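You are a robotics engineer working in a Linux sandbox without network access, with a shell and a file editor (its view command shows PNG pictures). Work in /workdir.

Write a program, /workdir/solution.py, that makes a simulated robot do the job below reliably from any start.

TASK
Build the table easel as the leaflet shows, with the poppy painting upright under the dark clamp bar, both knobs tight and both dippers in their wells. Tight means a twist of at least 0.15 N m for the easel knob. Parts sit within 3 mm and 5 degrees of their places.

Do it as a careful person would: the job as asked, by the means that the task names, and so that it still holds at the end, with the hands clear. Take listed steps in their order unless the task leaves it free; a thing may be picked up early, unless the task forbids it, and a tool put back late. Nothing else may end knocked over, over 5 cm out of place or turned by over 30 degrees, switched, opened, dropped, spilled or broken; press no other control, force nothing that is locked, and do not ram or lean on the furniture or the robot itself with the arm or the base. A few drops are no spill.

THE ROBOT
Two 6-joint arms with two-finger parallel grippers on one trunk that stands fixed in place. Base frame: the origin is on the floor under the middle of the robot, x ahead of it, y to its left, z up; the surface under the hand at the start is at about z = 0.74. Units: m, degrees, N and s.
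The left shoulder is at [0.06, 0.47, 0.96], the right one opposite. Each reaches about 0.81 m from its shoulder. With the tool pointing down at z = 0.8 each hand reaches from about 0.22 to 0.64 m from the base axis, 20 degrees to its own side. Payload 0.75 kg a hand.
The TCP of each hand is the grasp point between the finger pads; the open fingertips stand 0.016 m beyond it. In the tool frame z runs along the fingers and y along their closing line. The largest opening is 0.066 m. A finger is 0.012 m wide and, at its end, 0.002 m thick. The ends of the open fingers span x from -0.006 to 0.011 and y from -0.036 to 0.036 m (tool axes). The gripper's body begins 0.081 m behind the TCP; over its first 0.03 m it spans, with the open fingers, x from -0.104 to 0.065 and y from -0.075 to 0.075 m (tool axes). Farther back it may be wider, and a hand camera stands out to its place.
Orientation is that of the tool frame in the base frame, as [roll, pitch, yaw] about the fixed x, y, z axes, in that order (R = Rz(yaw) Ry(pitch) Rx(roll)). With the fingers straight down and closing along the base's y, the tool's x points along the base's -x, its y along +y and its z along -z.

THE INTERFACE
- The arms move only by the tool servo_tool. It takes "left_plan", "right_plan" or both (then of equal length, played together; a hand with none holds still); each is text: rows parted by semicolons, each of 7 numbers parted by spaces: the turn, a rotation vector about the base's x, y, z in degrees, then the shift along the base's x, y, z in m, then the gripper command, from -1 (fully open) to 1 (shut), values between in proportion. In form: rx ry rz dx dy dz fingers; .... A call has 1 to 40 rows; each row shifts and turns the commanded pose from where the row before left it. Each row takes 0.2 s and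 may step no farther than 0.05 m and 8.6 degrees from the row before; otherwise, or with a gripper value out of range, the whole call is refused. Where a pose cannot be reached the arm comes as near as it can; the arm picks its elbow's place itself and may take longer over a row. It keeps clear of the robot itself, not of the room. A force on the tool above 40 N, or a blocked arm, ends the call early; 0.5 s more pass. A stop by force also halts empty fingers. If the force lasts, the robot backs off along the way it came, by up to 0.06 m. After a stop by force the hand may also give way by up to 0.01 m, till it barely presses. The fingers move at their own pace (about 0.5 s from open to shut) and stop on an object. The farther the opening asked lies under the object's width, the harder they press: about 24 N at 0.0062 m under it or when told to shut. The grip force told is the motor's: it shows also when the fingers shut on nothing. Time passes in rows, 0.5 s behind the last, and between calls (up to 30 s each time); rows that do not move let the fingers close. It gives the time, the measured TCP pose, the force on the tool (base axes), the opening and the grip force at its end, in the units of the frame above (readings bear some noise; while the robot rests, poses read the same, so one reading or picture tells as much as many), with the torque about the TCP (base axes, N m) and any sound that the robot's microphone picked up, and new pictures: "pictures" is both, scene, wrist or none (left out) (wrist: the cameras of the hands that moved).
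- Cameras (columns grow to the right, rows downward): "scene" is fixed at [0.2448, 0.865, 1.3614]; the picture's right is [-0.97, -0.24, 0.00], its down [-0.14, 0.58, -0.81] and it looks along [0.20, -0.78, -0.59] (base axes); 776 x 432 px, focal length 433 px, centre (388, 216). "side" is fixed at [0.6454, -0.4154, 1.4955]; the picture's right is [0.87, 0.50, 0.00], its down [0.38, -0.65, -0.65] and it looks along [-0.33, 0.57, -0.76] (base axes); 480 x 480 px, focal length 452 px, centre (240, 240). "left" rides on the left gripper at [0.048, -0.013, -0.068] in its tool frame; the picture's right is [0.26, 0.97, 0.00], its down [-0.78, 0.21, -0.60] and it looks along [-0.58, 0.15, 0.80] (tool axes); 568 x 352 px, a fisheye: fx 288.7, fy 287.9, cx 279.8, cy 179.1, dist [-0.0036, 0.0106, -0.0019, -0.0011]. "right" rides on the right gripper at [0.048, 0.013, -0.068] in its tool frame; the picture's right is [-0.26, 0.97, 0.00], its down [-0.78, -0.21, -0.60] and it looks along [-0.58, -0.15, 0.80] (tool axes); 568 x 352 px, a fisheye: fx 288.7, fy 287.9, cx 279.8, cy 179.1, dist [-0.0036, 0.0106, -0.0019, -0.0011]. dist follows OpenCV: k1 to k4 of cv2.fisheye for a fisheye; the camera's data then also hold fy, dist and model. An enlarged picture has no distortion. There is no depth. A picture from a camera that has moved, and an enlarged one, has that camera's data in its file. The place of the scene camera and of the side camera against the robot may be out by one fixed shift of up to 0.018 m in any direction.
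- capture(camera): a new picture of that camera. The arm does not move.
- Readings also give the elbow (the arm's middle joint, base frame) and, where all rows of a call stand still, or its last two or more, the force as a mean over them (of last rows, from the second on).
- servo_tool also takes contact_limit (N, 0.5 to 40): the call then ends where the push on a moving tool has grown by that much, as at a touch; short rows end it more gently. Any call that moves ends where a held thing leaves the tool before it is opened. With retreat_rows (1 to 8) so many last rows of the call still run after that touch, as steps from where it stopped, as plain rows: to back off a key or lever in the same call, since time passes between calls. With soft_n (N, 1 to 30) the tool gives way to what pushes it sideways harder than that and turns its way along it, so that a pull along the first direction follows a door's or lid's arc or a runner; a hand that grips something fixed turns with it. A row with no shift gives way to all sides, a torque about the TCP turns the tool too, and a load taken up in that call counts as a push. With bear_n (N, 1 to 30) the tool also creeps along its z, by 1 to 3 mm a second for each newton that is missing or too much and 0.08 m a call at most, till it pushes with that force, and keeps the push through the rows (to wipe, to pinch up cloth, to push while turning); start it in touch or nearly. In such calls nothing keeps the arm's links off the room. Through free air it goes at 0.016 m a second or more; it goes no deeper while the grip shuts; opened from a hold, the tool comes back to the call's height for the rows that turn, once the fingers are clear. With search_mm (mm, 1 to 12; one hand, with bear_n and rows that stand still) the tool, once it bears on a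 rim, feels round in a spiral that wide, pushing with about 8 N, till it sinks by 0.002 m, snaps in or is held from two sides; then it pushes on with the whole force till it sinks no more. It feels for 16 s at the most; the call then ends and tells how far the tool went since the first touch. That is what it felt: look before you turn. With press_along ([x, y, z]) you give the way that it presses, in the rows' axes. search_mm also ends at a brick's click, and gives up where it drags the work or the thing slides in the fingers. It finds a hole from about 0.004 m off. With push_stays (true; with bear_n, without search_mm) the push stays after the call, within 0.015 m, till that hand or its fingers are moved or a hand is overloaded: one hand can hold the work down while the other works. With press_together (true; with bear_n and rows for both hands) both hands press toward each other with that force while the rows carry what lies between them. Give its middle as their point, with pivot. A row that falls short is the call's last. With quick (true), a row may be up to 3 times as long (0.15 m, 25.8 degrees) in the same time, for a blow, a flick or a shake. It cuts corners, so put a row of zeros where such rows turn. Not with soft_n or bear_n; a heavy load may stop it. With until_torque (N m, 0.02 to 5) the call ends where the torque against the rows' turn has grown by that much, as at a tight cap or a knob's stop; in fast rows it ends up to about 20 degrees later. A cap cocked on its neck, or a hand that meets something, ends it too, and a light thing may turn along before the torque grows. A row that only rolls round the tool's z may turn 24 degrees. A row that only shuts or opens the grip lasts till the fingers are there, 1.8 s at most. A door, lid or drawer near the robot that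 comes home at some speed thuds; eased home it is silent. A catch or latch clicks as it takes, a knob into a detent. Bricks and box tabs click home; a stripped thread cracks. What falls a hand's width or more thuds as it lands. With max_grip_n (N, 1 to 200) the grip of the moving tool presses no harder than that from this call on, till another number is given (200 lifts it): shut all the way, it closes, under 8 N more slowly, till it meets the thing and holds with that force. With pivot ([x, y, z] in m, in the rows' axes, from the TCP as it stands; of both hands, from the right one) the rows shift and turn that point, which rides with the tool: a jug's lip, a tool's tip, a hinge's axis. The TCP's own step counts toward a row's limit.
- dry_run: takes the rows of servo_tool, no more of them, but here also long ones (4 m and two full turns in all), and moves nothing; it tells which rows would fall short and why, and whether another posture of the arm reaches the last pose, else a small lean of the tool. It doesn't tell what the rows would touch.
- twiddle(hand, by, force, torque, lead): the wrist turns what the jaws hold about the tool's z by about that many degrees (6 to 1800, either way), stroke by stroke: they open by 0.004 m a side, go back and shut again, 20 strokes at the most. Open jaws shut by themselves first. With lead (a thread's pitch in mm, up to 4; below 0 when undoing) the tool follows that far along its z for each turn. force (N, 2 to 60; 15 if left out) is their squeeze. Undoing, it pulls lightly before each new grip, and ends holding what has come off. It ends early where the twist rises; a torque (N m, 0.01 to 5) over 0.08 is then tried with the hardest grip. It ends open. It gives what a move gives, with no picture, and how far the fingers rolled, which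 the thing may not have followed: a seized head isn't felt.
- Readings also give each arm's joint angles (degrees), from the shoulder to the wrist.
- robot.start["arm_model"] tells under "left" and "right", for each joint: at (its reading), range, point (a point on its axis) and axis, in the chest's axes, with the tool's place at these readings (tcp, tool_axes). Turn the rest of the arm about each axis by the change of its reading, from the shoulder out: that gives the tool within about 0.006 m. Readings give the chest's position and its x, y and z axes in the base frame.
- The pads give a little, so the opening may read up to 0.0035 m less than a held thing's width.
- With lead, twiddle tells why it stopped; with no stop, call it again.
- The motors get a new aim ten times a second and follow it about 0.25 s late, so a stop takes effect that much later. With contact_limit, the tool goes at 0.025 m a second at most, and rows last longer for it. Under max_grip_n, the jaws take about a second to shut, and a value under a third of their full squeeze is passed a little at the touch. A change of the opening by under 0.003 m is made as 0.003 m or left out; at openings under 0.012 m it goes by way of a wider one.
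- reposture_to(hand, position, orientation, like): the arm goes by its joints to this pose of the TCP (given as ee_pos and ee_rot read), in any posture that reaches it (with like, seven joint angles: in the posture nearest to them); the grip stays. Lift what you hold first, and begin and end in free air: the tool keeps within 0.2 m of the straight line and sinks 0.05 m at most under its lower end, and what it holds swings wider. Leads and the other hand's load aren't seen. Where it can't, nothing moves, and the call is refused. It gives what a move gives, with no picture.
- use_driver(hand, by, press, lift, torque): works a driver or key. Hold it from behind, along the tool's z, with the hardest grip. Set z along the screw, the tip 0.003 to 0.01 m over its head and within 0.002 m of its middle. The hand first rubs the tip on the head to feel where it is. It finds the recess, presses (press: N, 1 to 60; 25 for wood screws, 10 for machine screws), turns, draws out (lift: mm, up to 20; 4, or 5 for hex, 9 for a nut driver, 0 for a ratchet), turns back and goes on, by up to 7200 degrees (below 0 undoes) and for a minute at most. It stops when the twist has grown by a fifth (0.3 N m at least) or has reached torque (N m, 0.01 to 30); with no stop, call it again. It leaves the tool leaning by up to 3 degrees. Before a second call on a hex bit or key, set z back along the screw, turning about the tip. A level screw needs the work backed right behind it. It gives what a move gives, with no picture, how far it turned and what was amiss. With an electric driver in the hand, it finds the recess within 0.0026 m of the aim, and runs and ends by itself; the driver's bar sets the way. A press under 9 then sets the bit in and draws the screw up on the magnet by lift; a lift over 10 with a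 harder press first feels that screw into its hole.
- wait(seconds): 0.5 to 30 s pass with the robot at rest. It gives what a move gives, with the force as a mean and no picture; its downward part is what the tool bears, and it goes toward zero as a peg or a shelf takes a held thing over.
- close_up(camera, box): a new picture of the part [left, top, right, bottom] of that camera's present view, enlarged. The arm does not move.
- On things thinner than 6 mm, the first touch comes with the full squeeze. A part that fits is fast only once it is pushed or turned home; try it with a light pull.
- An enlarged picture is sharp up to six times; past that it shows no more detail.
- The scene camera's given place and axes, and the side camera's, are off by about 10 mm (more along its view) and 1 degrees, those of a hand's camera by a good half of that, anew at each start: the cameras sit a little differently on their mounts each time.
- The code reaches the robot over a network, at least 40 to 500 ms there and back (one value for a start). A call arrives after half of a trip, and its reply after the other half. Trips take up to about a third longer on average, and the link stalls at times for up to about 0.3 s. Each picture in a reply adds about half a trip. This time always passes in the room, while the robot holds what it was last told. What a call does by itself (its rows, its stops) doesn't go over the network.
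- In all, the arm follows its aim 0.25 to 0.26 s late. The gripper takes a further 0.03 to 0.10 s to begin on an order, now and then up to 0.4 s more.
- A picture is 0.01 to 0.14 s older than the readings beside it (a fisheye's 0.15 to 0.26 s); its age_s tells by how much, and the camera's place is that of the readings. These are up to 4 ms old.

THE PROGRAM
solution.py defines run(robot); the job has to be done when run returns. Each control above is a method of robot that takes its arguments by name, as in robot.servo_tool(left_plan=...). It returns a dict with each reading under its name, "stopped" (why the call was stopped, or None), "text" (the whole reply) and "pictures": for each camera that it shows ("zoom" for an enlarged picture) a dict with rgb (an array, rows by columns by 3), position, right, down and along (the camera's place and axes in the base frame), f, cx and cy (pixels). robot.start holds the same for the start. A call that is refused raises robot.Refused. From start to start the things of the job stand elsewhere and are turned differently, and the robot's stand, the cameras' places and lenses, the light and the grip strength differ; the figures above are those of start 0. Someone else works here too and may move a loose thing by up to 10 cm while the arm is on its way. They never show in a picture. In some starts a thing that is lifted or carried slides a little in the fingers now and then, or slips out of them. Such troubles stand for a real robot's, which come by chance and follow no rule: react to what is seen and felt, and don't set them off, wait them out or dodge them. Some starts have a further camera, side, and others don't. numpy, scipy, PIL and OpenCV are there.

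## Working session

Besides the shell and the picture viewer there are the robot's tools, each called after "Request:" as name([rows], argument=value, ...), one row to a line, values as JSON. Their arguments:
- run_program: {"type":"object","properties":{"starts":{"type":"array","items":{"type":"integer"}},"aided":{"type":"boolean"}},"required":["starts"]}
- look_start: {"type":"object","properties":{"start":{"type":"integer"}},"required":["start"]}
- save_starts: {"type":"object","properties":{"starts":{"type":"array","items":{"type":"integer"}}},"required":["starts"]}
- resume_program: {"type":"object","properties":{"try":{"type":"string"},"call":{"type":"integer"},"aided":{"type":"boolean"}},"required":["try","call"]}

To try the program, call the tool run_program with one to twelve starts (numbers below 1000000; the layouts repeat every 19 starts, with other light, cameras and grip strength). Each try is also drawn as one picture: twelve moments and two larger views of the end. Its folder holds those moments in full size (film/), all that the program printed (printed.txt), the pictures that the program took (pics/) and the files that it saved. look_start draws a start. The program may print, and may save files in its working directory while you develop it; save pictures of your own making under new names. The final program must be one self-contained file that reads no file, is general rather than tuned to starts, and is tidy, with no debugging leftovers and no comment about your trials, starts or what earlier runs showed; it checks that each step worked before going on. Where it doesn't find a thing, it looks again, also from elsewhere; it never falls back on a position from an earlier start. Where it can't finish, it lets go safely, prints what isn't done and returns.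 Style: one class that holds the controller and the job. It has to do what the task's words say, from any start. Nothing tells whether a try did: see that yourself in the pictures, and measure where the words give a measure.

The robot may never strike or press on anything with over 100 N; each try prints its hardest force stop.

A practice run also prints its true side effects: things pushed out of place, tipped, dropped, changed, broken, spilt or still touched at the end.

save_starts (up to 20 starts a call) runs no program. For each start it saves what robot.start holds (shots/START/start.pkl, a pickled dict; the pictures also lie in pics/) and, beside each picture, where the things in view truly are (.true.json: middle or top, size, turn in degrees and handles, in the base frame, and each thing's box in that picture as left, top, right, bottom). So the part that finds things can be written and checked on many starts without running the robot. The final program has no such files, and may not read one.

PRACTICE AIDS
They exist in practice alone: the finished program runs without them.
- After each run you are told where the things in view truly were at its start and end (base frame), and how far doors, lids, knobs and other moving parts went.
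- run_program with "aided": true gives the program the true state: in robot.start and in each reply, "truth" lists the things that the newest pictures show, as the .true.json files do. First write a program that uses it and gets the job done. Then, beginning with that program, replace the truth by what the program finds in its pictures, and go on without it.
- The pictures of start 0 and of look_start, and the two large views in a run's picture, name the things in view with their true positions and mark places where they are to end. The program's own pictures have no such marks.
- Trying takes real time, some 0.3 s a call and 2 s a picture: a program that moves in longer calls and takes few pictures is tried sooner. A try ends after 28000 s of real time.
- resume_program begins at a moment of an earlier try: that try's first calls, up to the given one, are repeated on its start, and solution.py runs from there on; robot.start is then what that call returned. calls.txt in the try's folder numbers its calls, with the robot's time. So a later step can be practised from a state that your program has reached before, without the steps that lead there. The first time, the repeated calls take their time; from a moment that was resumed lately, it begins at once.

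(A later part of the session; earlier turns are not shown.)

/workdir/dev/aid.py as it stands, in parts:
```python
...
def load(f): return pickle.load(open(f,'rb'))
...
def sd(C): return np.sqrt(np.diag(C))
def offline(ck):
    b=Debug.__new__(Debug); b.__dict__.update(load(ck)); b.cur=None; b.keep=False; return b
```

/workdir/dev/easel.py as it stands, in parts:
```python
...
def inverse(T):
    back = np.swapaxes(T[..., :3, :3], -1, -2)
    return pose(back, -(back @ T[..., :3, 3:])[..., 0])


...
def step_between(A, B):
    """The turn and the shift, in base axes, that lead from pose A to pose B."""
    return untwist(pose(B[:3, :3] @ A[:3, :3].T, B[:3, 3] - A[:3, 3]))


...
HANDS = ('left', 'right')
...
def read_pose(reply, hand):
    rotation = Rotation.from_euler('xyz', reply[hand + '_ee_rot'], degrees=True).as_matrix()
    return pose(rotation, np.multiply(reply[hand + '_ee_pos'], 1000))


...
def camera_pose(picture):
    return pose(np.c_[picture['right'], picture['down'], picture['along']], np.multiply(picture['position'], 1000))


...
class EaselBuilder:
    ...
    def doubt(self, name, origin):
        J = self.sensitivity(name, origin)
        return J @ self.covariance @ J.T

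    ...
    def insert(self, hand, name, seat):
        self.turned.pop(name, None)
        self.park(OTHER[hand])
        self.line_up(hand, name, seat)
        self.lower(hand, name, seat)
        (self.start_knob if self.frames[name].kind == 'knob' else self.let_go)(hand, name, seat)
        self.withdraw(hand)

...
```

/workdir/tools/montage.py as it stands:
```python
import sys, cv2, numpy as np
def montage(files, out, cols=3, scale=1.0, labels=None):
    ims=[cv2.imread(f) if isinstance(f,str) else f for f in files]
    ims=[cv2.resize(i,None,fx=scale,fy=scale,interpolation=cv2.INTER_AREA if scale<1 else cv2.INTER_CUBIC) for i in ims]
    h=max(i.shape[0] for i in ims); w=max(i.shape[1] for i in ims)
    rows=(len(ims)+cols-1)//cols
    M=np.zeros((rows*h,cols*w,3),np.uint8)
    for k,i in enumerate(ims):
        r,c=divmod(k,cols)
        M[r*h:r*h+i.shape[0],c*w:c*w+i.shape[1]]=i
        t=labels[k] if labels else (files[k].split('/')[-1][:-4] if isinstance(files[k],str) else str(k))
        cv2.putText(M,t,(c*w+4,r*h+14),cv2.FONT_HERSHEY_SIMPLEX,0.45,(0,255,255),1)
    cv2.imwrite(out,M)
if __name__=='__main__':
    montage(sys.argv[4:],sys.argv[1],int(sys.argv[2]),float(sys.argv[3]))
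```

```bash
cd /workdir && cut -c1-220 runs/044_start65/printed.txt | head -70; cd runs/044_start65; python3 ../../tools/montage.py ../../view/a.png 2 1.3 v0056_left.jpg v0094_left.jpg v0098_left.jpg v0120_left.jpg v0126_left.jpg v0167_left.jpg
```

```text
[0] STEP 0 finding the parts
[38] search all
[38]    found left board 0.68  [408. 349. 754.] up [0. 0. 1.] yaw -91 6
[38]    found right board 0.39  [ 408. -214.  761.] up [0. 0. 1.] yaw -89 6
[38]    found painting 0.73  [ 542. -214.  824.] up [0. 0. 1.] yaw -89 6
[38]    found ledge 0.67  [ 365. -215.  776.] up [0. 0. 1.] yaw -89 6
[38]    found clamp bar 0.67  [ 441. -213.  772.] up [0. 0. 1.] yaw -89 6
[38]    found post 1 0.68  [398. 438. 774.] up [0. 1. 0.] yaw -1 6
[38]    found post 2 0.61  [397. 389. 774.] up [0. 1. 0.] yaw -1 6
[38]    found head rail 0.80  [406. 328. 773.] up [0. 0. 1.] yaw 179 6
[38]    found dipper 1 0.67  [ 285. -110.  769.] up [0. 0. 1.] yaw -164 6
[38]    found dipper 2 0.66  [ 296. -201.  769.] up [0. 0. 1.] yaw 116 6
[38]    found knob 1 0.80  [515. 259. 759.] up [0. 0. 1.] yaw -95 6
[38]    found knob 2 0.76  [421. 177. 750.] up [0. 0. 1.] yaw 95 6
[52] searched; lost set()
[52] things base 478 40 773 -89 | left board 420 344 752 -91 | right board 414 -217 759 -90 | painting 549 -217 824 -90 | ledge 372 -217 774 -90 | clamp bar 450 -217 770 -90 | post 1 412 434 771 -1 | post 2 411 384 772 -
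== s0 call 52 t=118 cpu=82
[52] STEP 1 clearing the dipper 1 away
== s1 call 52 t=118 cpu=82
[52] STEP 2 clearing the dipper 2 away
== s2 call 52 t=118 cpu=82
[52] STEP 3 clearing the knob 1 away
== s3 call 52 t=118 cpu=82
[52] STEP 4 clearing the knob 2 away
[52] pick knob 2 left skew 0 merit 1.89 [ 2.  8. 17.] [-0.17 -0.62 -0.77]
[60]       settle left False 2 made good 15.8 [-0.8  1.6 -0.6 13.9  4.3 -8. ]
Setback: the fingers could not get round the knob 2
[76] search ['knob 2']
[76]    found knob 2 0.74  [455. 164. 748.] up [0. 0. 1.] yaw 35 6
[82]    unregistered left 82
[82]    unregistered left 82
[90] searched; lost set()
[90] pick knob 2 left skew 0 merit 2.05 [ 1. -3. 20.] [ 0.  0. -1.]
[100]       settle left False 2 made good 15.2 [  0.1  -0.6   2.1  -1.1  -0.7 -15.1]
Setback: the fingers could not get round the knob 2
[116] search []
[116] searched; lost set()
[116] pick knob 2 left skew 0 merit 1.62 [ 3.  2. 21.] [-0.56 -0.32 -0.77]
[129]       settle left False 3 made good 16.6 [-0.3 -0.4 -0.3 -2.8  3.4 -7.9]
Setback: the fingers could not get round the knob 2
[145] search ['knob 2']
[145]    found knob 2 0.74  [454. 164. 749.] up [0. 0. 1.] yaw -40 6
[151]    unregistered left 151
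[151]    unregistered left 151
[159] searched; lost set()
[159] pick knob 2 left skew 0 merit 1.40 [-3. -2. 19.] [ 0.15  0.09 -0.98]
  !! call 168 servo_tool stopped in row 5 (left hand): the force on the tool passed its limit at 40 N (the readings are from after the stop); the commanded pose is now the measured one []
[168]       settle left False 1 made good 0.0 [  0.1  -0.7  -1.6   0.2  -1.5 -15.1]
Setback: the fingers could not get round the knob 2
== s4 call 169 t=414 cpu=132
NOT DONE clearing the knob 2 away
```

View /workdir/view/a.png

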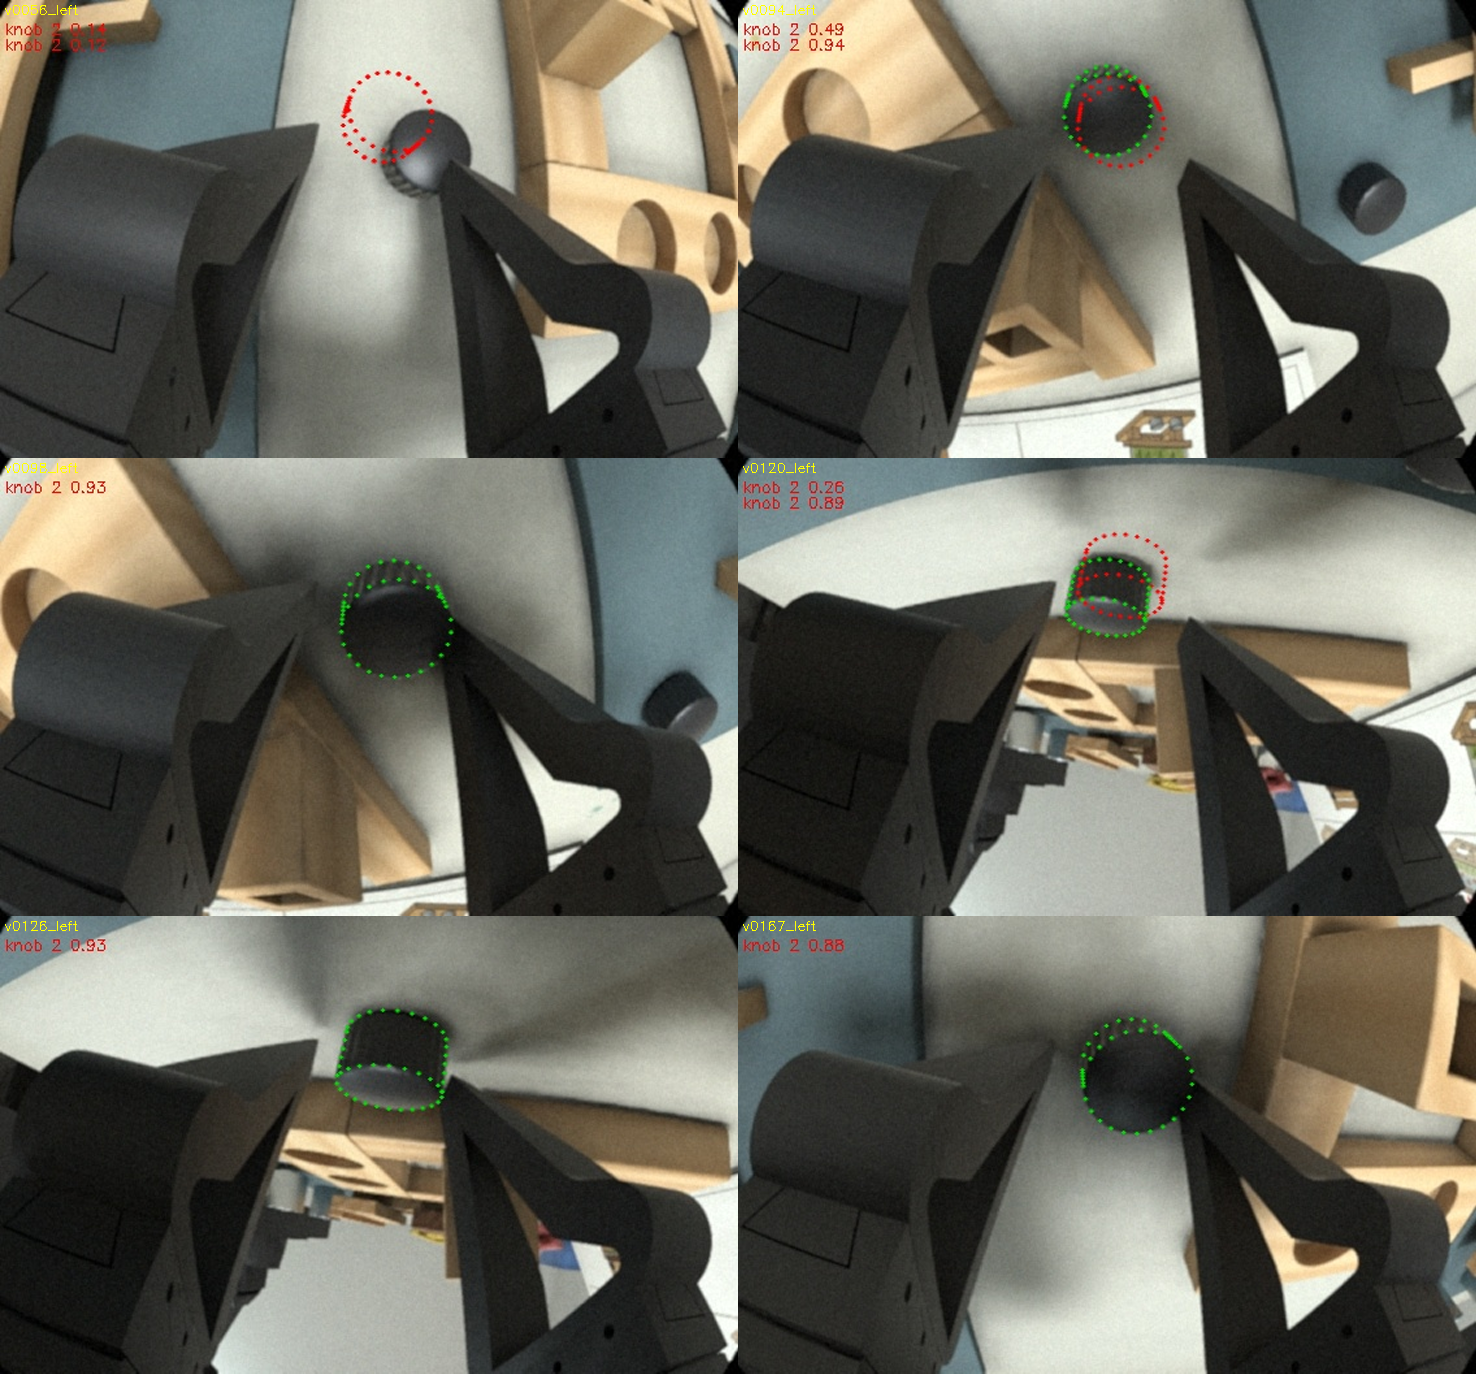

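```bash
cd /workdir/runs/044_start65; python3 ../../tools/montage.py ../../view/a.png 3 1.3 v0003_left.jpg v0006_left.jpg v0009_left.jpg v0058_scene.jpg v0082_left.jpg v0079_left.jpg; cat > /tmp/c.py <<'E'
import sys; sys.path.insert(0,'/workdir/dev')
from aid import *
for d in sorted(glob.glob('/workdir/runs/044_start*')):
  for ck in ('s0','s4'):
    b=offline(d+'/ck_%s.pk'%ck); v=load(d+'/views.pk')['start']
    out=[]
    for h in HANDS:
        nominal=inverse(read_pose(v,h))@camera_pose(v['pictures'][h])
        out.append(str(step_between(nominal,b.frames[h+' camera'].T).round(1))+str(sd(b.doubt(h+' camera',h)).round(1)))
    print(d[-2:],ck,*out)
E
python3 /tmp/c.py
```

```text
57 s0 [-0.   0.1  0.2  1.   7.8  3.1][0.2 0.2 0.1 0.4 0.3 0.5] [-0.  -0.2  0.4  3.4  4.3 -5.5][0.2 0.3 0.1 0.4 0.3 0.6]
57 s4 [-0.   0.1  0.2  1.   7.8  3.1][0.2 0.2 0.1 0.4 0.3 0.5] [-0.  -0.2  0.4  3.4  4.3 -5.5][0.2 0.3 0.1 0.4 0.3 0.6]
58 s0 [-0.2 -0.  -0.2 -4.6  3.5  2.3][0.2 0.2 0.1 0.4 0.3 0.5] [-0.4 -0.2  0.2  1.2  2.2 -7. ][0.2 0.3 0.1 0.5 0.3 0.6]
58 s4 [-0.2 -0.  -0.2 -4.6  3.5  2.3][0.2 0.2 0.1 0.4 0.3 0.5] [-0.4 -0.2  0.2  1.2  2.2 -7. ][0.2 0.3 0.1 0.5 0.3 0.6]
59 s0 [-0.1 -0.4  0.1  0.4 -4.6  3.1][0.2 0.3 0.1 0.4 0.3 0.6] [ 0.2 -0.2 -0.3 -0.4  1.2 -4.2][0.2 0.2 0.1 0.4 0.3 0.6]
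59 s4 [-0.1 -0.4  0.1  0.4 -4.6  3.1][0.2 0.3 0.1 0.4 0.3 0.6] [ 0.2 -0.2 -0.3 -0.4  1.2 -4.2][0.2 0.2 0.1 0.4 0.3 0.6]
60 s0 [ 0.7 -0.5 -0.1 -1.3  0.1  3. ][0.2 0.3 0.1 0.4 0.3 0.6] [-0.3 -0.4  0.1 -0.3  2.9 -3.7][0.2 0.2 0.1 0.4 0.3 0.6]
60 s4 [ 0.7 -0.5 -0.1 -1.3  0.   3.1][0.2 0.2 0.1 0.4 0.3 0.5] [-0.3 -0.4  0.1 -0.4  2.9 -3.2][0.2 0.2 0.1 0.4 0.3 0.5]
62 s0 [-0.3  0.2 -0.1  2.8  0.3  2.9][0.2 0.2 0.1 0.4 0.3 0.6] [ 0.1  0.5  0.   2.  -2.7  2.1][0.2 0.2 0.1 0.4 0.3 0.5]
62 s4 [-0.2  0.2 -0.1  2.8  0.4  2.8][0.2 0.2 0.1 0.4 0.3 0.5] [ 0.1  0.5  0.   2.  -2.7  2.1][0.2 0.2 0.1 0.4 0.3 0.5]
63 s0 [ 0.  -0.2  0.1 10.8 -2.7 -7.6][0.2 0.3 0.1 0.5 0.3 0.6] [-0.4  0.1  0.1 -5.3 -5.1  5.8][0.2 0.2 0.1 0.4 0.3 0.5]
63 s4 [ 0.  -0.2  0.1 10.8 -2.7 -7.6][0.2 0.3 0.1 0.5 0.3 0.6] [-0.4  0.1  0.1 -5.3 -5.1  5.8][0.2 0.2 0.1 0.4 0.3 0.5]
65 s0 [ 0.2 -0.5  0.2 -7.3 -4.2  4.3][0.2 0.3 0.2 0.5 0.4 0.6] [ 0.1 -0.5  0.4  5.5 -0.2 -4.8][0.2 0.2 0.1 0.4 0.3 0.6]
65 s4 [-0.1 -0.4  0.1 -7.  -4.8  3.4][0.2 0.3 0.2 0.5 0.3 0.6] [-0.  -0.4  0.3  5.5 -0.3 -4.9][0.2 0.2 0.1 0.4 0.3 0.5]
68 s0 [-0.1 -0.2  0.3  0.8  2.1 -6.2][0.2 0.2 0.1 0.4 0.3 0.6] [-0.1 -0.1  0.   2.6 -1.1 -1. ][0.2 0.2 0.1 0.4 0.3 0.6]
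68 s4 [-0.1 -0.2  0.3  0.8  2.1 -6.2][0.2 0.2 0.1 0.4 0.3 0.6] [-0.1 -0.1  0.   2.6 -1.1 -1. ][0.2 0.2 0.1 0.4 0.3 0.6]
70 s0 [-0.  -0.6  0.4 -2.5 -0.1  0.4][0.2 0.2 0.1 0.4 0.3 0.6] [-0.5 -0.5 -0.2  2.4  9.4 -3.6][0.2 0.3 0.2 0.5 0.4 0.8]
70 s4 [-0.  -0.6  0.4 -2.5 -0.1  0.4][0.2 0.2 0.1 0.4 0.3 0.6] [-0.5 -0.5 -0.2  2.4  9.4 -3.6][0.2 0.3 0.2 0.5 0.4 0.8]
72 s0 [-0.2  0.2 -0.1 -0.1 -1.  -5.2][0.2 0.3 0.1 0.4 0.3 0.6] [-0.2 -0.1 -0.2 -3.6  6.   0.8][0.2 0.2 0.1 0.4 0.3 0.6]
72 s4 [-0.2  0.2 -0.1 -0.1 -0.9 -5.2][0.2 0.2 0.1 0.4 0.3 0.5] [-0.2 -0.1 -0.2 -3.6  6.   0.8][0.2 0.2 0.1 0.4 0.3 0.6]
73 s0 [-0.2 -0.4  0.  -2.2 -4.5  8. ][0.2 0.2 0.1 0.4 0.3 0.6] [ 0.7 -0.3  0.2  9.5  0.3 -5.5][0.2 0.3 0.1 0.5 0.3 0.6]
73 s4 [-0.2 -0.4  0.  -2.2 -4.5  8. ][0.2 0.2 0.1 0.4 0.3 0.6] [ 0.7 -0.3  0.2  9.5  0.3 -5.5][0.2 0.3 0.1 0.5 0.3 0.6]
74 s0 [ 0.5 -0.1 -0.2 -0.3 -0.3 -3. ][0.2 0.2 0.1 0.4 0.3 0.6] [ -0.8   0.2  -0.1   8.    1.6 -10. ][0.2 0.2 0.1 0.4 0.3 0.6]
74 s4 [ 0.5 -0.1 -0.2 -0.3 -0.3 -3. ][0.2 0.2 0.1 0.4 0.3 0.6] [ -0.8   0.2  -0.1   8.    1.6 -10. ][0.2 0.2 0.1 0.4 0.3 0.6]
```

View /workdir/view/a.png

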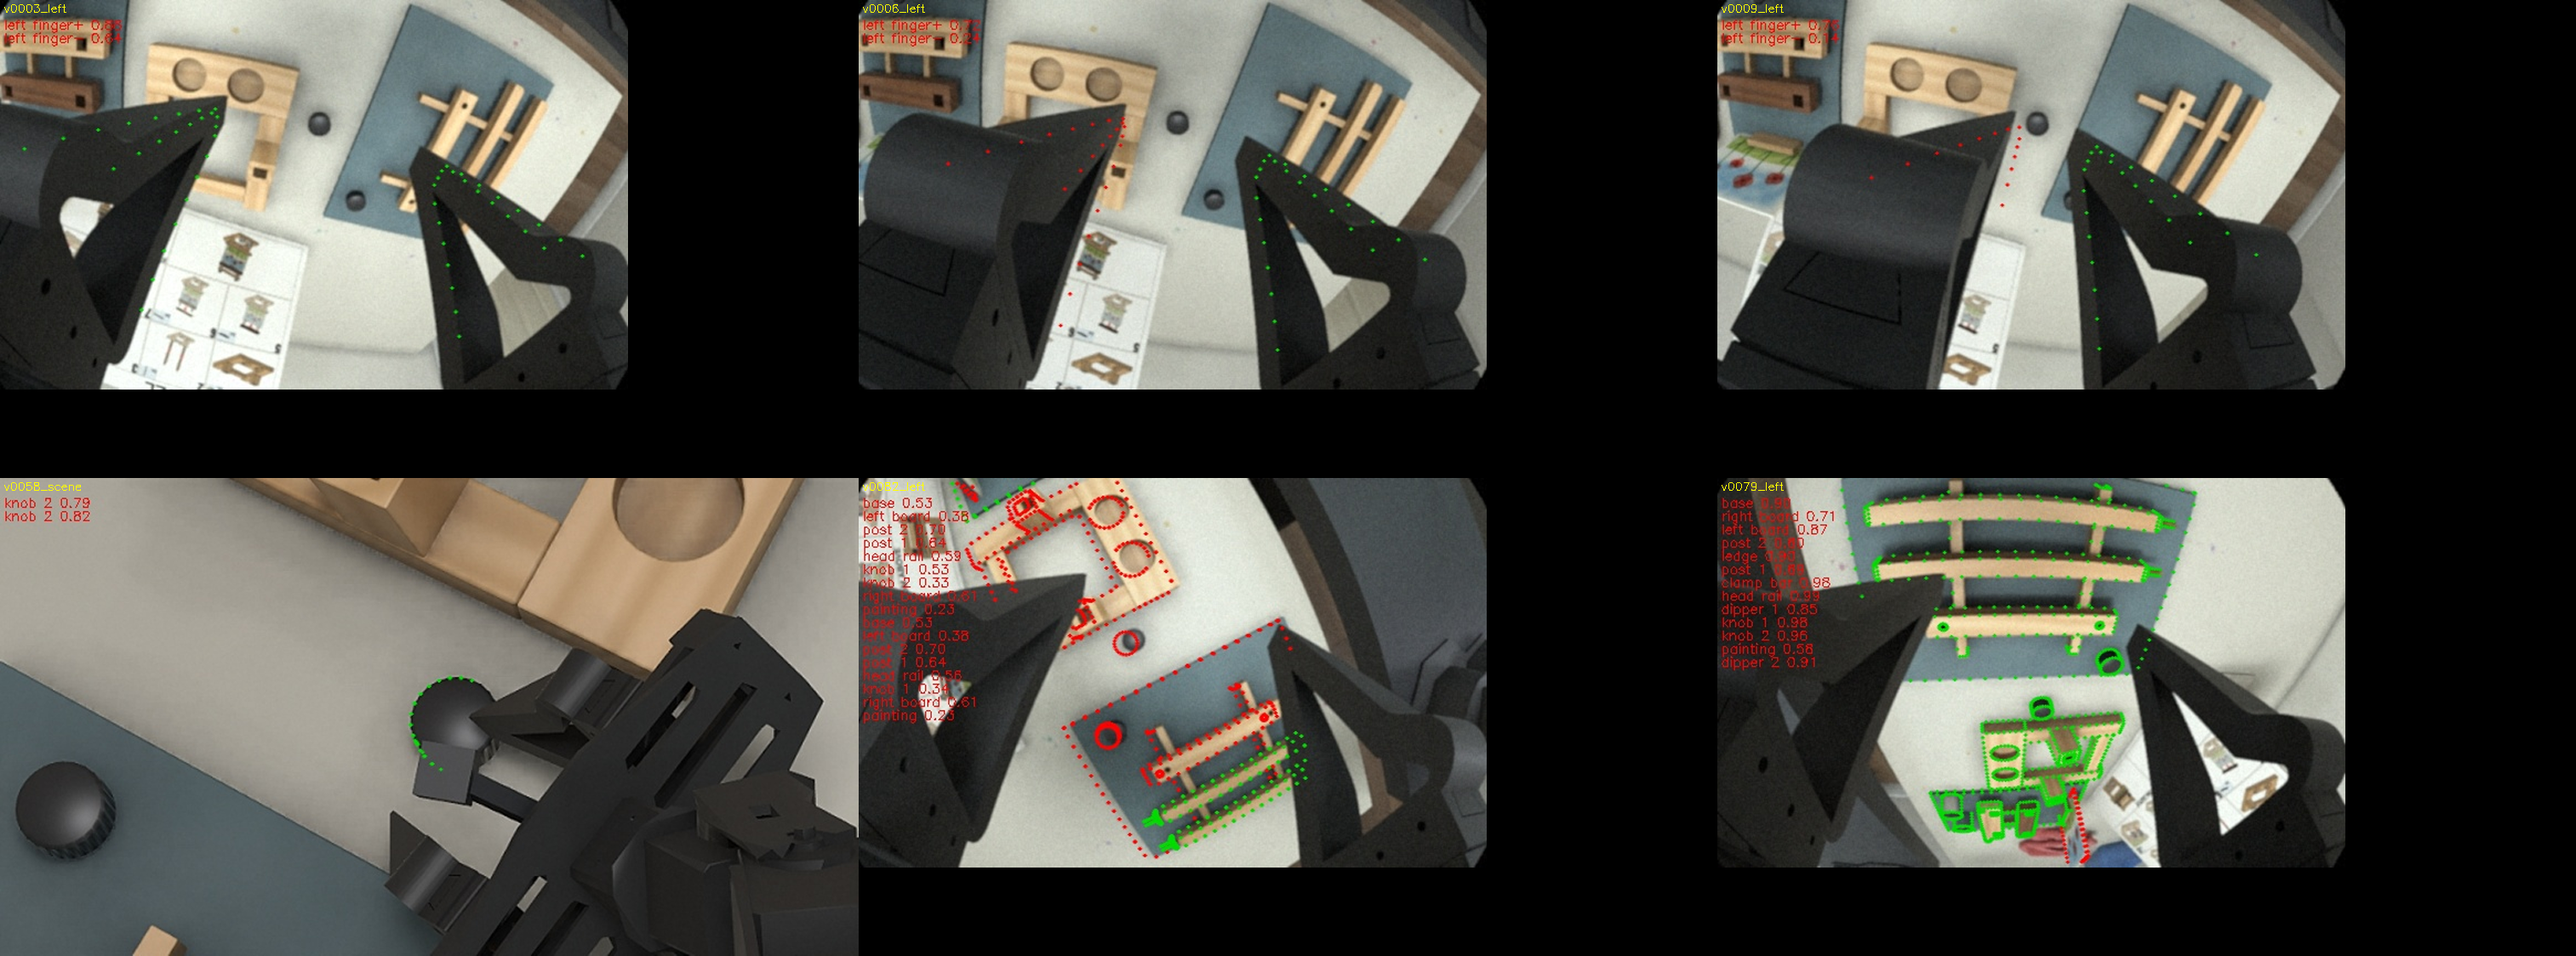

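```bash
cd /workdir && cat src/20_shapes.py src/30_vision.py
```

```text
# ---------------------------------------------------------------- models of the things

ANY, WOOD, BOARD, BLACK = range(4)
TABLE_HEIGHT = 740.
BOARD_TOP, HOLDER_Y = 9., 135.
POST_X, POST_LENGTH, STUD_TIP, SOCKET_DEPTH = 75., 240., 263., 36.
MAST = shift(0, 12.4, 63.1) @ turn(X, -10)    # between the sockets' mouths, z along the posts
WELLS = shift([-35, 35], -74.2, 10)
LEDGE_THICKNESS, PAINTING_HEIGHT, HEAD_THICKNESS = 14., 150., 14.
UNDERSIDE = [(0, k) for k in range(4)]
TOPSIDE = [(1, k) for k in range(4)]


def rectangle(x0, x1, y0, y1, z):
    return np.array([[x0, y0, z], [x1, y0, z], [x1, y1, z], [x0, y1, z]], float)


def square(half, z, x=0):
    return rectangle(x - half, x + half, -half, half, z)


def piece(solids=(), edges=(), tubes=()):
    """Solids have eight corners; an edge has two ends, the normals of its two faces, a bevel and a material."""
    return Record(solids=list(solids), edges=list(edges), tubes=list(tubes))


def joined(pieces):
    return piece(*(sum((getattr(p, key) for p in pieces), []) for key in ('solids', 'edges', 'tubes')))


def placed(part, T):
    R = T[:3, :3]
    return piece([apply(T, s) for s in part.solids],
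                 [(apply(T, a), apply(T, b), R @ m, R @ n, *rest) for a, b, m, n, *rest in part.edges])


def prism(rings, material=WOOD, bevel=0., skip=()):
    """A body through level rectangles. Skip names edges to leave out: (ring, side), or a corner."""
    rings = np.array(rings)
    after = np.roll(rings, -1, 1)
    sides = unit(np.cross(after[:-1] - rings[:-1], rings[1:] - rings[:-1]))
    faces = np.concatenate([[[-Z] * 4], sides, [[Z] * 4]])
    edges = [(rings[i, k], after[i, k], faces[i, k], faces[i + 1, k], bevel, material)
             for i, k in product(range(len(rings)), range(4)) if (i, k) not in skip]
    edges += [(rings[i, k], rings[i + 1, k], sides[i, k - 1], sides[i, k], bevel, material)
              for i, k in product(range(len(sides)), range(4)) if k not in skip]
    return piece(np.concatenate([rings[:-1], rings[1:]], 1), edges)


def block(x0, x1, y0, y1, z0, z1, material=WOOD, bevel=1., skip=()):
    return prism([rectangle(x0, x1, y0, y1, z0), rectangle(x0, x1, y0, y1, z1)], material, bevel, skip)


def bulk(*extent):
    return piece(block(*extent).solids)


def mouth(ring):
    return piece(edges=[(a, b, Z, unit(np.cross(Z, b - a)), 0., WOOD) for a, b in zip(ring, np.roll(ring, -1, 0))])


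def hoop(centre, radius, up, outward, material=WOOD, count=24):
    axes = turn(Z, np.arange(count) * 360 / count)[:, :3, :3]
    return piece(edges=[(centre + radius * R[:, 0] - .01 * R[:, 1], centre + radius * R[:, 0] + .01 * R[:, 1],
                         up * Z, outward * R[:, 0], 0., material) for R in axes])


def tube(radius, z0, z1, material):
    half = (radius - .2) / np.sqrt(2)
    core = np.r_[square(half, z0), square(half, z1)]
    return piece([core, apply(turn(Z, 45), core)], tubes=[(radius, z0, z1, material)])


def finger(side):
    def ring(x0, x1, y0, y1, z):
        return rectangle(x0, x1, *sorted([side * y0, side * y1]), z)
    return [prism([ring(-19.1, 18.5, 5, 23.9, -34), ring(-1.45, 8.5, 0, 1.6, 16)], BLACK, skip=UNDERSIDE),
            piece([np.r_[ring(-31, 32, 5, 26, -48), ring(-22, 21, 4, 23, -34.5)],
                   np.r_[ring(-31, 32, 5, 26, -74), ring(-31, 32, 5, 26, -48)]])]


def palm(side):
    return [bulk(-35, 35, -77, 77, -103, -74), bulk(-35, 20, -22, 22, -142, -103), bulk(-116, -35, -23, 23, -142, -98),
            bulk(20, 70, 13 * side - 14, 13 * side + 14, -103, -69), bulk(-30, 30, -30, 30, -225, -142)]


def easel_base():
    parts = [block(-91, 91, -105, -44.2, 2, 22, bevel=0),
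             block(-59, 59, 71.7, 97.8, 2, 17.5, skip=[(0, 1), (0, 3), (1, 1), (1, 3), 0, 1, 2, 3])]
    for side, well in zip((-1, 1), WELLS):
        socket = joined([block(-15.6, 15.6, -15.6, 15.6, -50, 0), mouth(square(8.15, 0))])
        parts += [block(POST_X * side - 16, POST_X * side + 16, -44.2, 104.6, 2, 22, skip=[(0, 0), (1, 0), 0, 1]),
                  hoop(np.r_[well[:2, 3], 22], 21.55, 1, -1), placed(socket, MAST @ shift(POST_X * side))]
    return parts


def model(pieces):
    """Joins the pieces and spreads sample points over their edges."""
    whole, samples = joined(pieces), []
    for a, b, m, n, bevel, material in whole.edges:
        length = np.linalg.norm(b - a)
        count = int(np.clip(np.sqrt(length), 1, 24))
        samples += [np.r_[a + (b - a) * (k + .75) / (count + .5), (b - a) / length, m, n, bevel, material]
                    for k in range(count)]
    half = np.ptp(whole.solids, axis=(0, 1)) / 2
    corners = np.array(samples)[:, :3] if samples else np.concatenate(whole.solids)
    return Record(samples=np.reshape(samples, (-1, 14)), tubes=whole.tubes, solids=np.array(whole.solids),
                  middle=(corners.min(0) + corners.max(0)) / 2, radii=np.hypot(np.roll(half, 1), np.roll(half, 2)))


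SLAB = block(-120, 120, -160, 160, 2, BOARD_TOP, BOARD)
MODELS = {kind: model(pieces) for kind, pieces in {
    'base': easel_base(),
    'post': [prism([square(6, 0), square(8, 4), square(8, 235), square(5.5, POST_LENGTH)]), tube(3, 241, 257, ANY)],
    'ledge': [block(-110, 110, -30, 16.2, 0, LEDGE_THICKNESS, skip=[(1, 0)]),
              block(-110, 110, -30, -16.2, LEDGE_THICKNESS, 21.8, skip=UNDERSIDE),
              mouth(square(8.7, LEDGE_THICKNESS, -POST_X)), mouth(square(8.7, LEDGE_THICKNESS, POST_X))],
    'painting': [block(-100, 100, -2, 2, 0, PAINTING_HEIGHT, ANY, 0)],
    'clamp bar': [block(-95, 95, -24, 16.2, 0, 19.8), block(-25, 25, -24, -16, -7, 0, skip=TOPSIDE),
                  mouth(square(8.7, 19.8, -POST_X)), mouth(square(8.7, 19.8, POST_X))],
    'head rail': [block(-92, 92, -12, 12, 0, HEAD_THICKNESS)]
    + [hoop(np.array([x, 0, HEAD_THICKNESS]), 3.75, 1, -1, count=12) for x in (-POST_X, POST_X)],
    'knob': [tube(13.8, 1.7, 17.2, BLACK), hoop(1.7 * Z, 13.8, -1, 1, BLACK), hoop(17.2 * Z, 13.8, 1, 1, ANY),
             bulk(-5, 5, -5, 5, 0, 1.7)],
    'dipper': [tube(20, 0, 38, ANY), hoop(0 * Z, 20, -1, 1, ANY), hoop(39.5 * Z, 21, 1, 1, ANY)],
    'left board': [SLAB] + [block(-110, 70, y - 5.2, y + 5.2, BOARD_TOP, 25.2, skip=UNDERSIDE) for y in (-60, 60)],
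    'right board': [SLAB, block(-50, 50, 122.6, 147.4, BOARD_TOP, 39, skip=UNDERSIDE)]
    + [block(x - 5.2, x + 5.2, -67, 56, BOARD_TOP, 25.2, skip=UNDERSIDE) for x in (-40, 40)],
    'finger+': finger(1), 'finger-': finger(-1), 'left palm': palm(-1), 'right palm': palm(1),
    'upper arm': [bulk(-30, 30, -35, 35, -30, UPPER_ARM + 25), bulk(-30, 90, -35, 35, UPPER_ARM - 30, UPPER_ARM + 30)],
    'forearm': [bulk(-25, 25, -35, 35, -25, FOREARM + 20)],
}.items()}


# ---------------------------------------------------------------- solids

FACES = np.array([[0, 3, 2, 1], [4, 5, 6, 7], [0, 1, 5, 4], [1, 2, 6, 5], [2, 3, 7, 6], [3, 0, 4, 7]])
EDGES = np.array([[0, 1], [1, 2], [0, 4], [2, 6]])


def carried(T, solids):
    """The solids at one pose or at many."""
    return apply(T, solids.reshape(-1, 3)).reshape(T.shape[:-2] + solids.shape)


def face_normals(solids):
    corners = solids[:, FACES]
    return unit(np.cross(corners[:, :, 2] - corners[:, :, 0], corners[:, :, 3] - corners[:, :, 1]))


def hidden(points, eye, solids):
    """Which points a solid hides from the eye. One that the eye lies in or on hides nothing."""
    normals = face_normals(solids)
    levels = (normals * solids[:, FACES[:, 0]]).sum(-1)
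    near = (points @ normals.reshape(-1, 3).T).reshape(len(points), -1, 6) - levels
    far = normals @ eye - levels
    share = near / np.where(np.abs(near - far) < 1e-9, 1e-9, near - far)
    enter = np.where(near > 0, np.where(far > 0, 2, share), 0).max(-1)
    leave = np.where((near <= 0) & (far > 0), share, 1).min(-1)
    return ((enter < leave) & (far.max(-1) > 12)).any(-1)


def clearance(moving, fixed, enough=30.):
    """For each set of moving solids, their least gap to the fixed ones; below zero where they overlap."""
    low, high = moving.min(2)[:, :, None], moving.max(2)[:, :, None]
    apart = np.maximum(fixed.min(1) - high, low - fixed.max(1)).max(-1)
    gaps, pairs = np.full(len(moving), enough), np.argwhere(apart < enough)
    for start in range(0, len(pairs), 2000):
        case, i, j = pairs[start:start + 2000].T
        A, B = moving[case, i], fixed[j]
        a, b = (S[:, EDGES[:, 1]] - S[:, EDGES[:, 0]] for S in (A, B))
        axes = np.concatenate([face_normals(A), face_normals(B), unit(np.cross(a[:, :, None], b[:, None])).reshape(-1, 16, 3)], 1)
        a, b = A @ axes.transpose(0, 2, 1), B @ axes.transpose(0, 2, 1)
        gap = np.maximum(a.min(1) - b.max(1), b.min(1) - a.max(1))
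        np.minimum.at(gaps, case, np.where(np.abs(axes).sum(-1) > .9, gap, -np.inf).max(1))
    return gaps


# ---------------------------------------------------------------- pictures

def camera_pose(picture):
    return pose(np.c_[picture['right'], picture['down'], picture['along']], np.multiply(picture['position'], 1000))


def pixels(picture, points):
    """Where points given in the camera's frame show in the picture."""
    if picture.get('model') == 'fisheye':
        radius = np.hypot(points[..., :1], points[..., 1:2]) + 1e-9
        angle = np.arctan2(radius, points[..., 2:])
        bent = angle * np.polyval([*picture['dist'][::-1], 1], angle ** 2)
        return points[..., :2] * bent / radius * [picture['f'], picture['fy']] + [picture['cx'], picture['cy']]
    return points[..., :2] / np.maximum(points[..., 2:], 1e-3) * picture['f'] + [picture['cx'], picture['cy']]


def in_frame(picture, points, border=4):
    uv = pixels(picture, points)
    return (points[..., 2] > 10) & np.all((uv > border) & (uv < np.subtract(picture['rgb'].shape[1::-1], border)), -1)


def colours(picture):
    """Log brightness, red over blue and red over green."""
    logs = np.log(picture['rgb'].astype(np.float32) + 20)
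    return np.dstack([logs.mean(2), logs[..., 0] - logs[..., 2], logs[..., 0] - logs[..., 1]])


def table_tint(picture):
    """The colour cast of the pale surfaces, which is mostly that of the table."""
    tones = colours(picture)[::3, ::3].reshape(-1, 3)
    tones = tones[picture['rgb'][::3, ::3].max(2).ravel() < 250]
    pale = tones[tones[:, 0] > np.percentile(tones[:, 0], 90) - .25]
    return np.float32([0, *np.median(pale[:, 1:], 0)])


def ramp(value, zero, one):
    return np.clip((value - zero) / (one - zero), 0, 1)


def likeness(tones):
    """How much the tones look like each material."""
    light, warmth = tones[..., 0], tones[..., 1]
    return np.stack([np.ones_like(light), ramp(warmth, .06, .22), ramp(warmth, 0, -.08),
                     ramp(light, 5, 4.5) * ramp(warmth, .25, .12)])


def outline(body, picture, eye, blockers):
    """The model's edge points that the picture shows. The eye's pose and the blockers are in the model's frame."""
    points, along, m, n, bevel, material = np.split(body.samples, [3, 6, 9, 12, 13], 1)
    ray = unit(eye[:3, 3] - points)
    least, most = np.sort([(m * ray).sum(1), (n * ray).sum(1)], 0)
    outward = unit(np.cross(along, ray))
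    outward *= np.where((outward * (m + n)).sum(1, keepdims=True) < 0, -1, 1)
    rim = (least <= 0)[:, None]
    rows = np.c_[points + bevel * (np.where(rim, outward, unit(m + n)) - m - n), points + .4 * unit(m + n),
                 along, outward, rim, material]
    rows = rows[(most > .02) & (rim[:, 0] | (least > .12)) & (np.abs((along * ray).sum(1)) < .97)]
    for radius, z0, z1, material in body.tubes:
        distance = np.hypot(*eye[:2, 3])
        if distance > max(2 * radius, .2 * abs(eye[2, 3])):
            sides = turn(Z, heading(eye[:3, 3]) + np.array([1, -1]) * np.arccos(radius / distance) / DEG)[:, :3, 0]
            rows = np.r_[rows, [np.r_[radius * side + z * Z, (radius + .4) * side + z * Z, Z, side, 1, material]
                                for side, z in product(sides, np.linspace(z0 + 1, z1 - 1, 6))]]
    rows = rows[in_frame(picture, apply(inverse(eye), rows[:, :3]))]
    if len(rows):
        rows = rows[~hidden(rows[:, 3:6], eye[:3, 3], blockers)]
    seen = apply(inverse(eye), rows[:, :3])
    uv = pixels(picture, seen)
    slope = np.stack([(pixels(picture, seen + .01 * axis) - uv) / .01 for axis in eye[:3, :3]], 2)
    tangent = unit(np.einsum('nij,nj->ni', slope, rows[:, 6:9]))
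    normal = tangent[:, ::-1] * [1, -1]
    normal *= np.where(np.einsum('ni,nij,nj->n', normal, slope, rows[:, 9:12]) < 0, -1, 1)[:, None]
    gradient = np.einsum('ni,nij->nj', normal, slope)
    return Record(uv=uv, tangent=tangent, normal=normal, scale=np.linalg.norm(gradient, axis=1), rim=rows[:, 12] > 0,
                  material=rows[:, 13].astype(int), slopes=np.c_[np.cross(rows[:, :3], gradient) * DEG, gradient])


def edges_across(tones, line, reach):
    """The offsets (pixels) and strengths of the five best edges across each point of an outline."""
    steps = np.arange(-reach - 4, reach + 5)
    uv = (line.uv[:, None] + steps[:, None] * line.normal[:, None] - .5).astype(np.float32)
    tangent = line.tangent[:, None].astype(np.float32)
    strips = np.mean([cv2.remap(tones, uv + k * tangent, None, cv2.INTER_LINEAR, borderMode=cv2.BORDER_REPLICATE)
                      for k in (-2.5, -1.2, 0, 1.2, 2.5)], 0)
    change = np.sqrt(gaussian_filter1d(strips, .9, axis=1, order=1, mode='nearest') ** 2 @ [1, 2, 2])
    like = likeness(strips)[line.material, np.arange(len(uv))]
    inside, outside = np.maximum(like[:, :-6], like[:, 1:-5]), np.maximum(like[:, 6:], like[:, 5:-1])
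    fitting = np.where(line.rim[:, None], inside, np.minimum(inside, outside))
    before, peak, after = change[:, 2:-4], change[:, 3:-3], change[:, 4:-2]
    strength = np.where((peak > before) & (peak >= after), peak ** 2 / (peak ** 2 + .03 ** 2) * (.1 + .9 * fitting), 0)
    offset = steps[3:-3] + np.clip(.5 * (before - after) / np.minimum(before - 2 * peak + after, -1e-9), -1, 1)
    best = np.argsort(-strength * np.exp(-.5 * (steps[3:-3] / steps[-1]) ** 2), axis=1)[:, :5]
    return np.take_along_axis(offset, best, 1), np.take_along_axis(strength, best, 1)


def pull_onto_edges(slopes, scale, offset, strength, guess, tries, widths):
    """Moves each try (in standard deviations, from the guess) onto the edges and gives the best."""
    noise = ((.4 * scale) ** 2 + .6) * max(1, len(scale) / 40)
    for width in widths:
        miss = offset - ((tries - guess) @ slopes.T)[..., None]
        weight = strength * np.exp(-.5 * (miss / np.maximum(width * scale, .8)[:, None]) ** 2)
        total = weight.sum(2) + .15
        stiffness = (slopes.T * (weight.sum(2) / total / noise)[:, None]) @ slopes + np.eye(6)
        pull = ((weight * miss).sum(2) / total / noise) @ slopes - tries
        tries = tries + np.linalg.solve(stiffness, pull[..., None])[..., 0]
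    best = np.argmax(np.log(total).sum(1) - (tries ** 2).sum(1))
    return tries[best], np.linalg.inv(stiffness[best]), weight[best].max(1) > .2


# ---------------------------------------------------------------- recognising things

PALE, TEAL = [-.1, .32, .14], [-.48, -.2, -.12]
FIELD, CELL, COARSE = np.array([[200, -620], [800, 620]]), 3, 4
BOARDS = {'left board': 1, 'right board': -1}


def look(tone, vary=.25, rests=([0, 0, 0],), marks=(), marks_vary=(.4, .1, .06)):
    """Tone is that of the top faces, against the table. Rests are the turns in which the thing lies still.
    A mark is a point, its normal and its tone; marks tell apart poses that have the same outline."""
    return Record(tone=tone, vary=[vary, .13, .07], rests=turned(rests), marks_vary=marks_vary,
                  marks=np.reshape([np.concatenate(mark) for mark in marks], (-1, 9)))


GRASS, SKY, CANVAS, BRASS, PLASTIC, STEEL = np.array(
    [[-.7, .29, -.07], [-.33, -.22, -.13], [-.35, .15, .05], [-.9, .75, .22], [-1.1, -.08, -.02], [-.4, -.03, 0]])
LOOKS = {
    'base': look(PALE),
    'left board': look(TEAL),
    'right board': look(TEAL),
    'painting': look([.1, .03, .01], rests=[[0, 0, 0], [0, 180, 0]], marks=[mark for x in (-80, -60, 60, 80) for mark in (
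        ([x, -2, 12], -Y, GRASS), ([x, -2, 138], -Y, SKY), ([x, 2, 90], Y, CANVAS))]),
    'ledge': look(PALE),
    'clamp bar': look([-.73, .35, .22], rests=[[0, 0, 0], [-12.3, 0, 0]]),
    'post': look(PALE, rests=[[90, 0, 0]], marks=[([0, 1, z], Y, BRASS) for z in (246, 250, 254)], marks_vary=(.5, .35, .15)),
    'head rail': look(PALE),
    'dipper': look([-.8, -.1, -.05], .6),
    'knob': look(PLASTIC, .35, rests=[[0, 0, 0], [90, 0, 0]], marks=[
        mark for side in (X, Y, -X, -Y) for mark in ((6 * side + 18 * Z, Z, PLASTIC), (6 * side, -Z, STEEL))]),
}


def edge_distances(tones):
    """For each of eight directions, the distance (quarter pixels) to the nearest edge that faces that way."""
    smooth = cv2.GaussianBlur(tones * np.float32([1, 1.4, 1.4]), (0, 0), .8)
    slopes = np.array([cv2.Sobel(smooth, cv2.CV_32F, *order) for order in ((1, 0), (0, 1))]) / 8
    dx, dy = np.take_along_axis(slopes, np.argmax((slopes ** 2).sum(0), 2)[None, :, :, None], 3)[..., 0]
    edges = cv2.Canny(np.int16(1000 * dx), np.int16(1000 * dy), 22, 40, L2gradient=True) > 0
    facing = np.arctan2(dy, dx) / DEG
    apart = [cv2.distanceTransform(np.uint8(~edges | (np.abs(wrap(2 * facing - 45 * k)) > 42)), cv2.DIST_L2, 3) for k in range(8)]
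    return np.uint8(np.minimum(4 * np.array(apart), 255))


def covered(picture, eye, solids):
    """Which coarse pixels of the picture the solids cover."""
    rows, columns = np.mgrid[:picture['rgb'].shape[0]:COARSE, :picture['rgb'].shape[1]:COARSE] + COARSE / 2
    plane = np.c_[columns.ravel() - picture['cx'], rows.ravel() - picture['cy']] / picture['f']
    radius = np.linalg.norm(plane, axis=1, keepdims=True)
    angle = radius if picture.get('model') == 'fisheye' else np.arctan(radius)
    far = apply(eye, 4000 * np.c_[unit(plane) * np.sin(angle), np.cos(angle)])
    mask = np.zeros(len(far), bool)
    for solid in solids:
        offsets = solid - eye[:3, 3]
        axis = unit(offsets.mean(0))
        near = np.flatnonzero((far - eye[:3, 3]) @ axis > 4000 * (unit(offsets) @ axis).min() - 1)
        if len(near):
            mask[near] |= hidden(far[near], eye[:3, 3], solid[None])
    return cv2.dilate(np.uint8(mask.reshape(rows.shape)), np.ones((2, 2))) > 0


def agreement(view, kind, poses, tolerance, count):
    """For each pose, over about count points: the summed fit and the summed weight of the colours, and with a
    tolerance also of the edges and the marks. A point that something else covers counts little, and as a poor fit."""
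    samples, looks, picture = MODELS[kind].samples, LOOKS[kind], view.picture
    samples = samples[np.linspace(0, len(samples) - 1, min(count, len(samples))).astype(int)]
    points, along, m, n, _, material = np.split(samples, [3, 6, 9, 12, 13], 1)
    T = np.float32(inverse(view.eye) @ poses)
    eyes, size = inverse(T)[:, None, :3, 3], np.array(picture['rgb'].shape[1::-1])

    def total(uv, facing, fit):
        column, row = np.moveaxis(np.clip(uv, 0, size - 1).astype(int), -1, 0)
        weight = facing & (uv[..., 0] > 2) & (uv[..., 1] > 2) & (column < size[0] - 2) & (row < size[1] - 2)
        taken = view.taken[row // COARSE, column // COARSE]
        return [(weight * np.where(taken, .04, fit(row, column))).sum(1), (weight * np.where(taken, .2, 1)).sum(1)]

    def tone_fit(spots, normals, tones, vary):
        return total(pixels(picture, apply(T, spots)), (unit(eyes - spots) * normals).sum(-1) > .2,
                     lambda *at: np.exp(-.5 * (((view.tones[at] - tones - view.level * X) / vary) ** 2).sum(-1)))

    upper = ((m - n) @ looks.rests[0, 2, :3] >= 0)[:, None]
    face, side = np.where(upper, m, n), np.where(upper, n, m)
    shade = np.clip(1 - poses[:, 2, :3] @ face.T, 0, 1)[..., None]
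    tones = np.where((material == WOOD) & (kind in BOARDS), PALE, looks.tone) - .55 * shade * X
    sums = tone_fit(points - 3.5 * side, face, tones, looks.vary * (1 + .6 * shade))
    if tolerance:
        uv, rays = pixels(picture, apply(T, points)), eyes - points
        direction = np.round(heading(pixels(picture, apply(T, points + along)) - uv) / 22.5 + 4).astype(int) % 8
        slack = 4 * np.maximum(tolerance * picture['f'] / np.linalg.norm(rays, axis=-1), 1.3)
        sums += total(uv, np.maximum((rays * m).sum(-1), (rays * n).sum(-1)) > 0,
                      lambda *at: np.exp(-.5 * (view.distances[(direction, *at)] / slack) ** 2))
        sums += tone_fit(*np.split(looks.marks, 3, 1), looks.marks_vary)
    return np.array(sums)


def merged(sums):
    """One score, from 0 to 1, for the sums of agreement."""
    colour, *rest = sums[::2] / (sums[1::2] + np.array([2, 4, .5])[:len(sums) // 2, None])
    return np.sqrt(colour) * rest[0] * np.where(sums[5] > 0, .7 + .4 * rest[1], 1) if rest else colour
```

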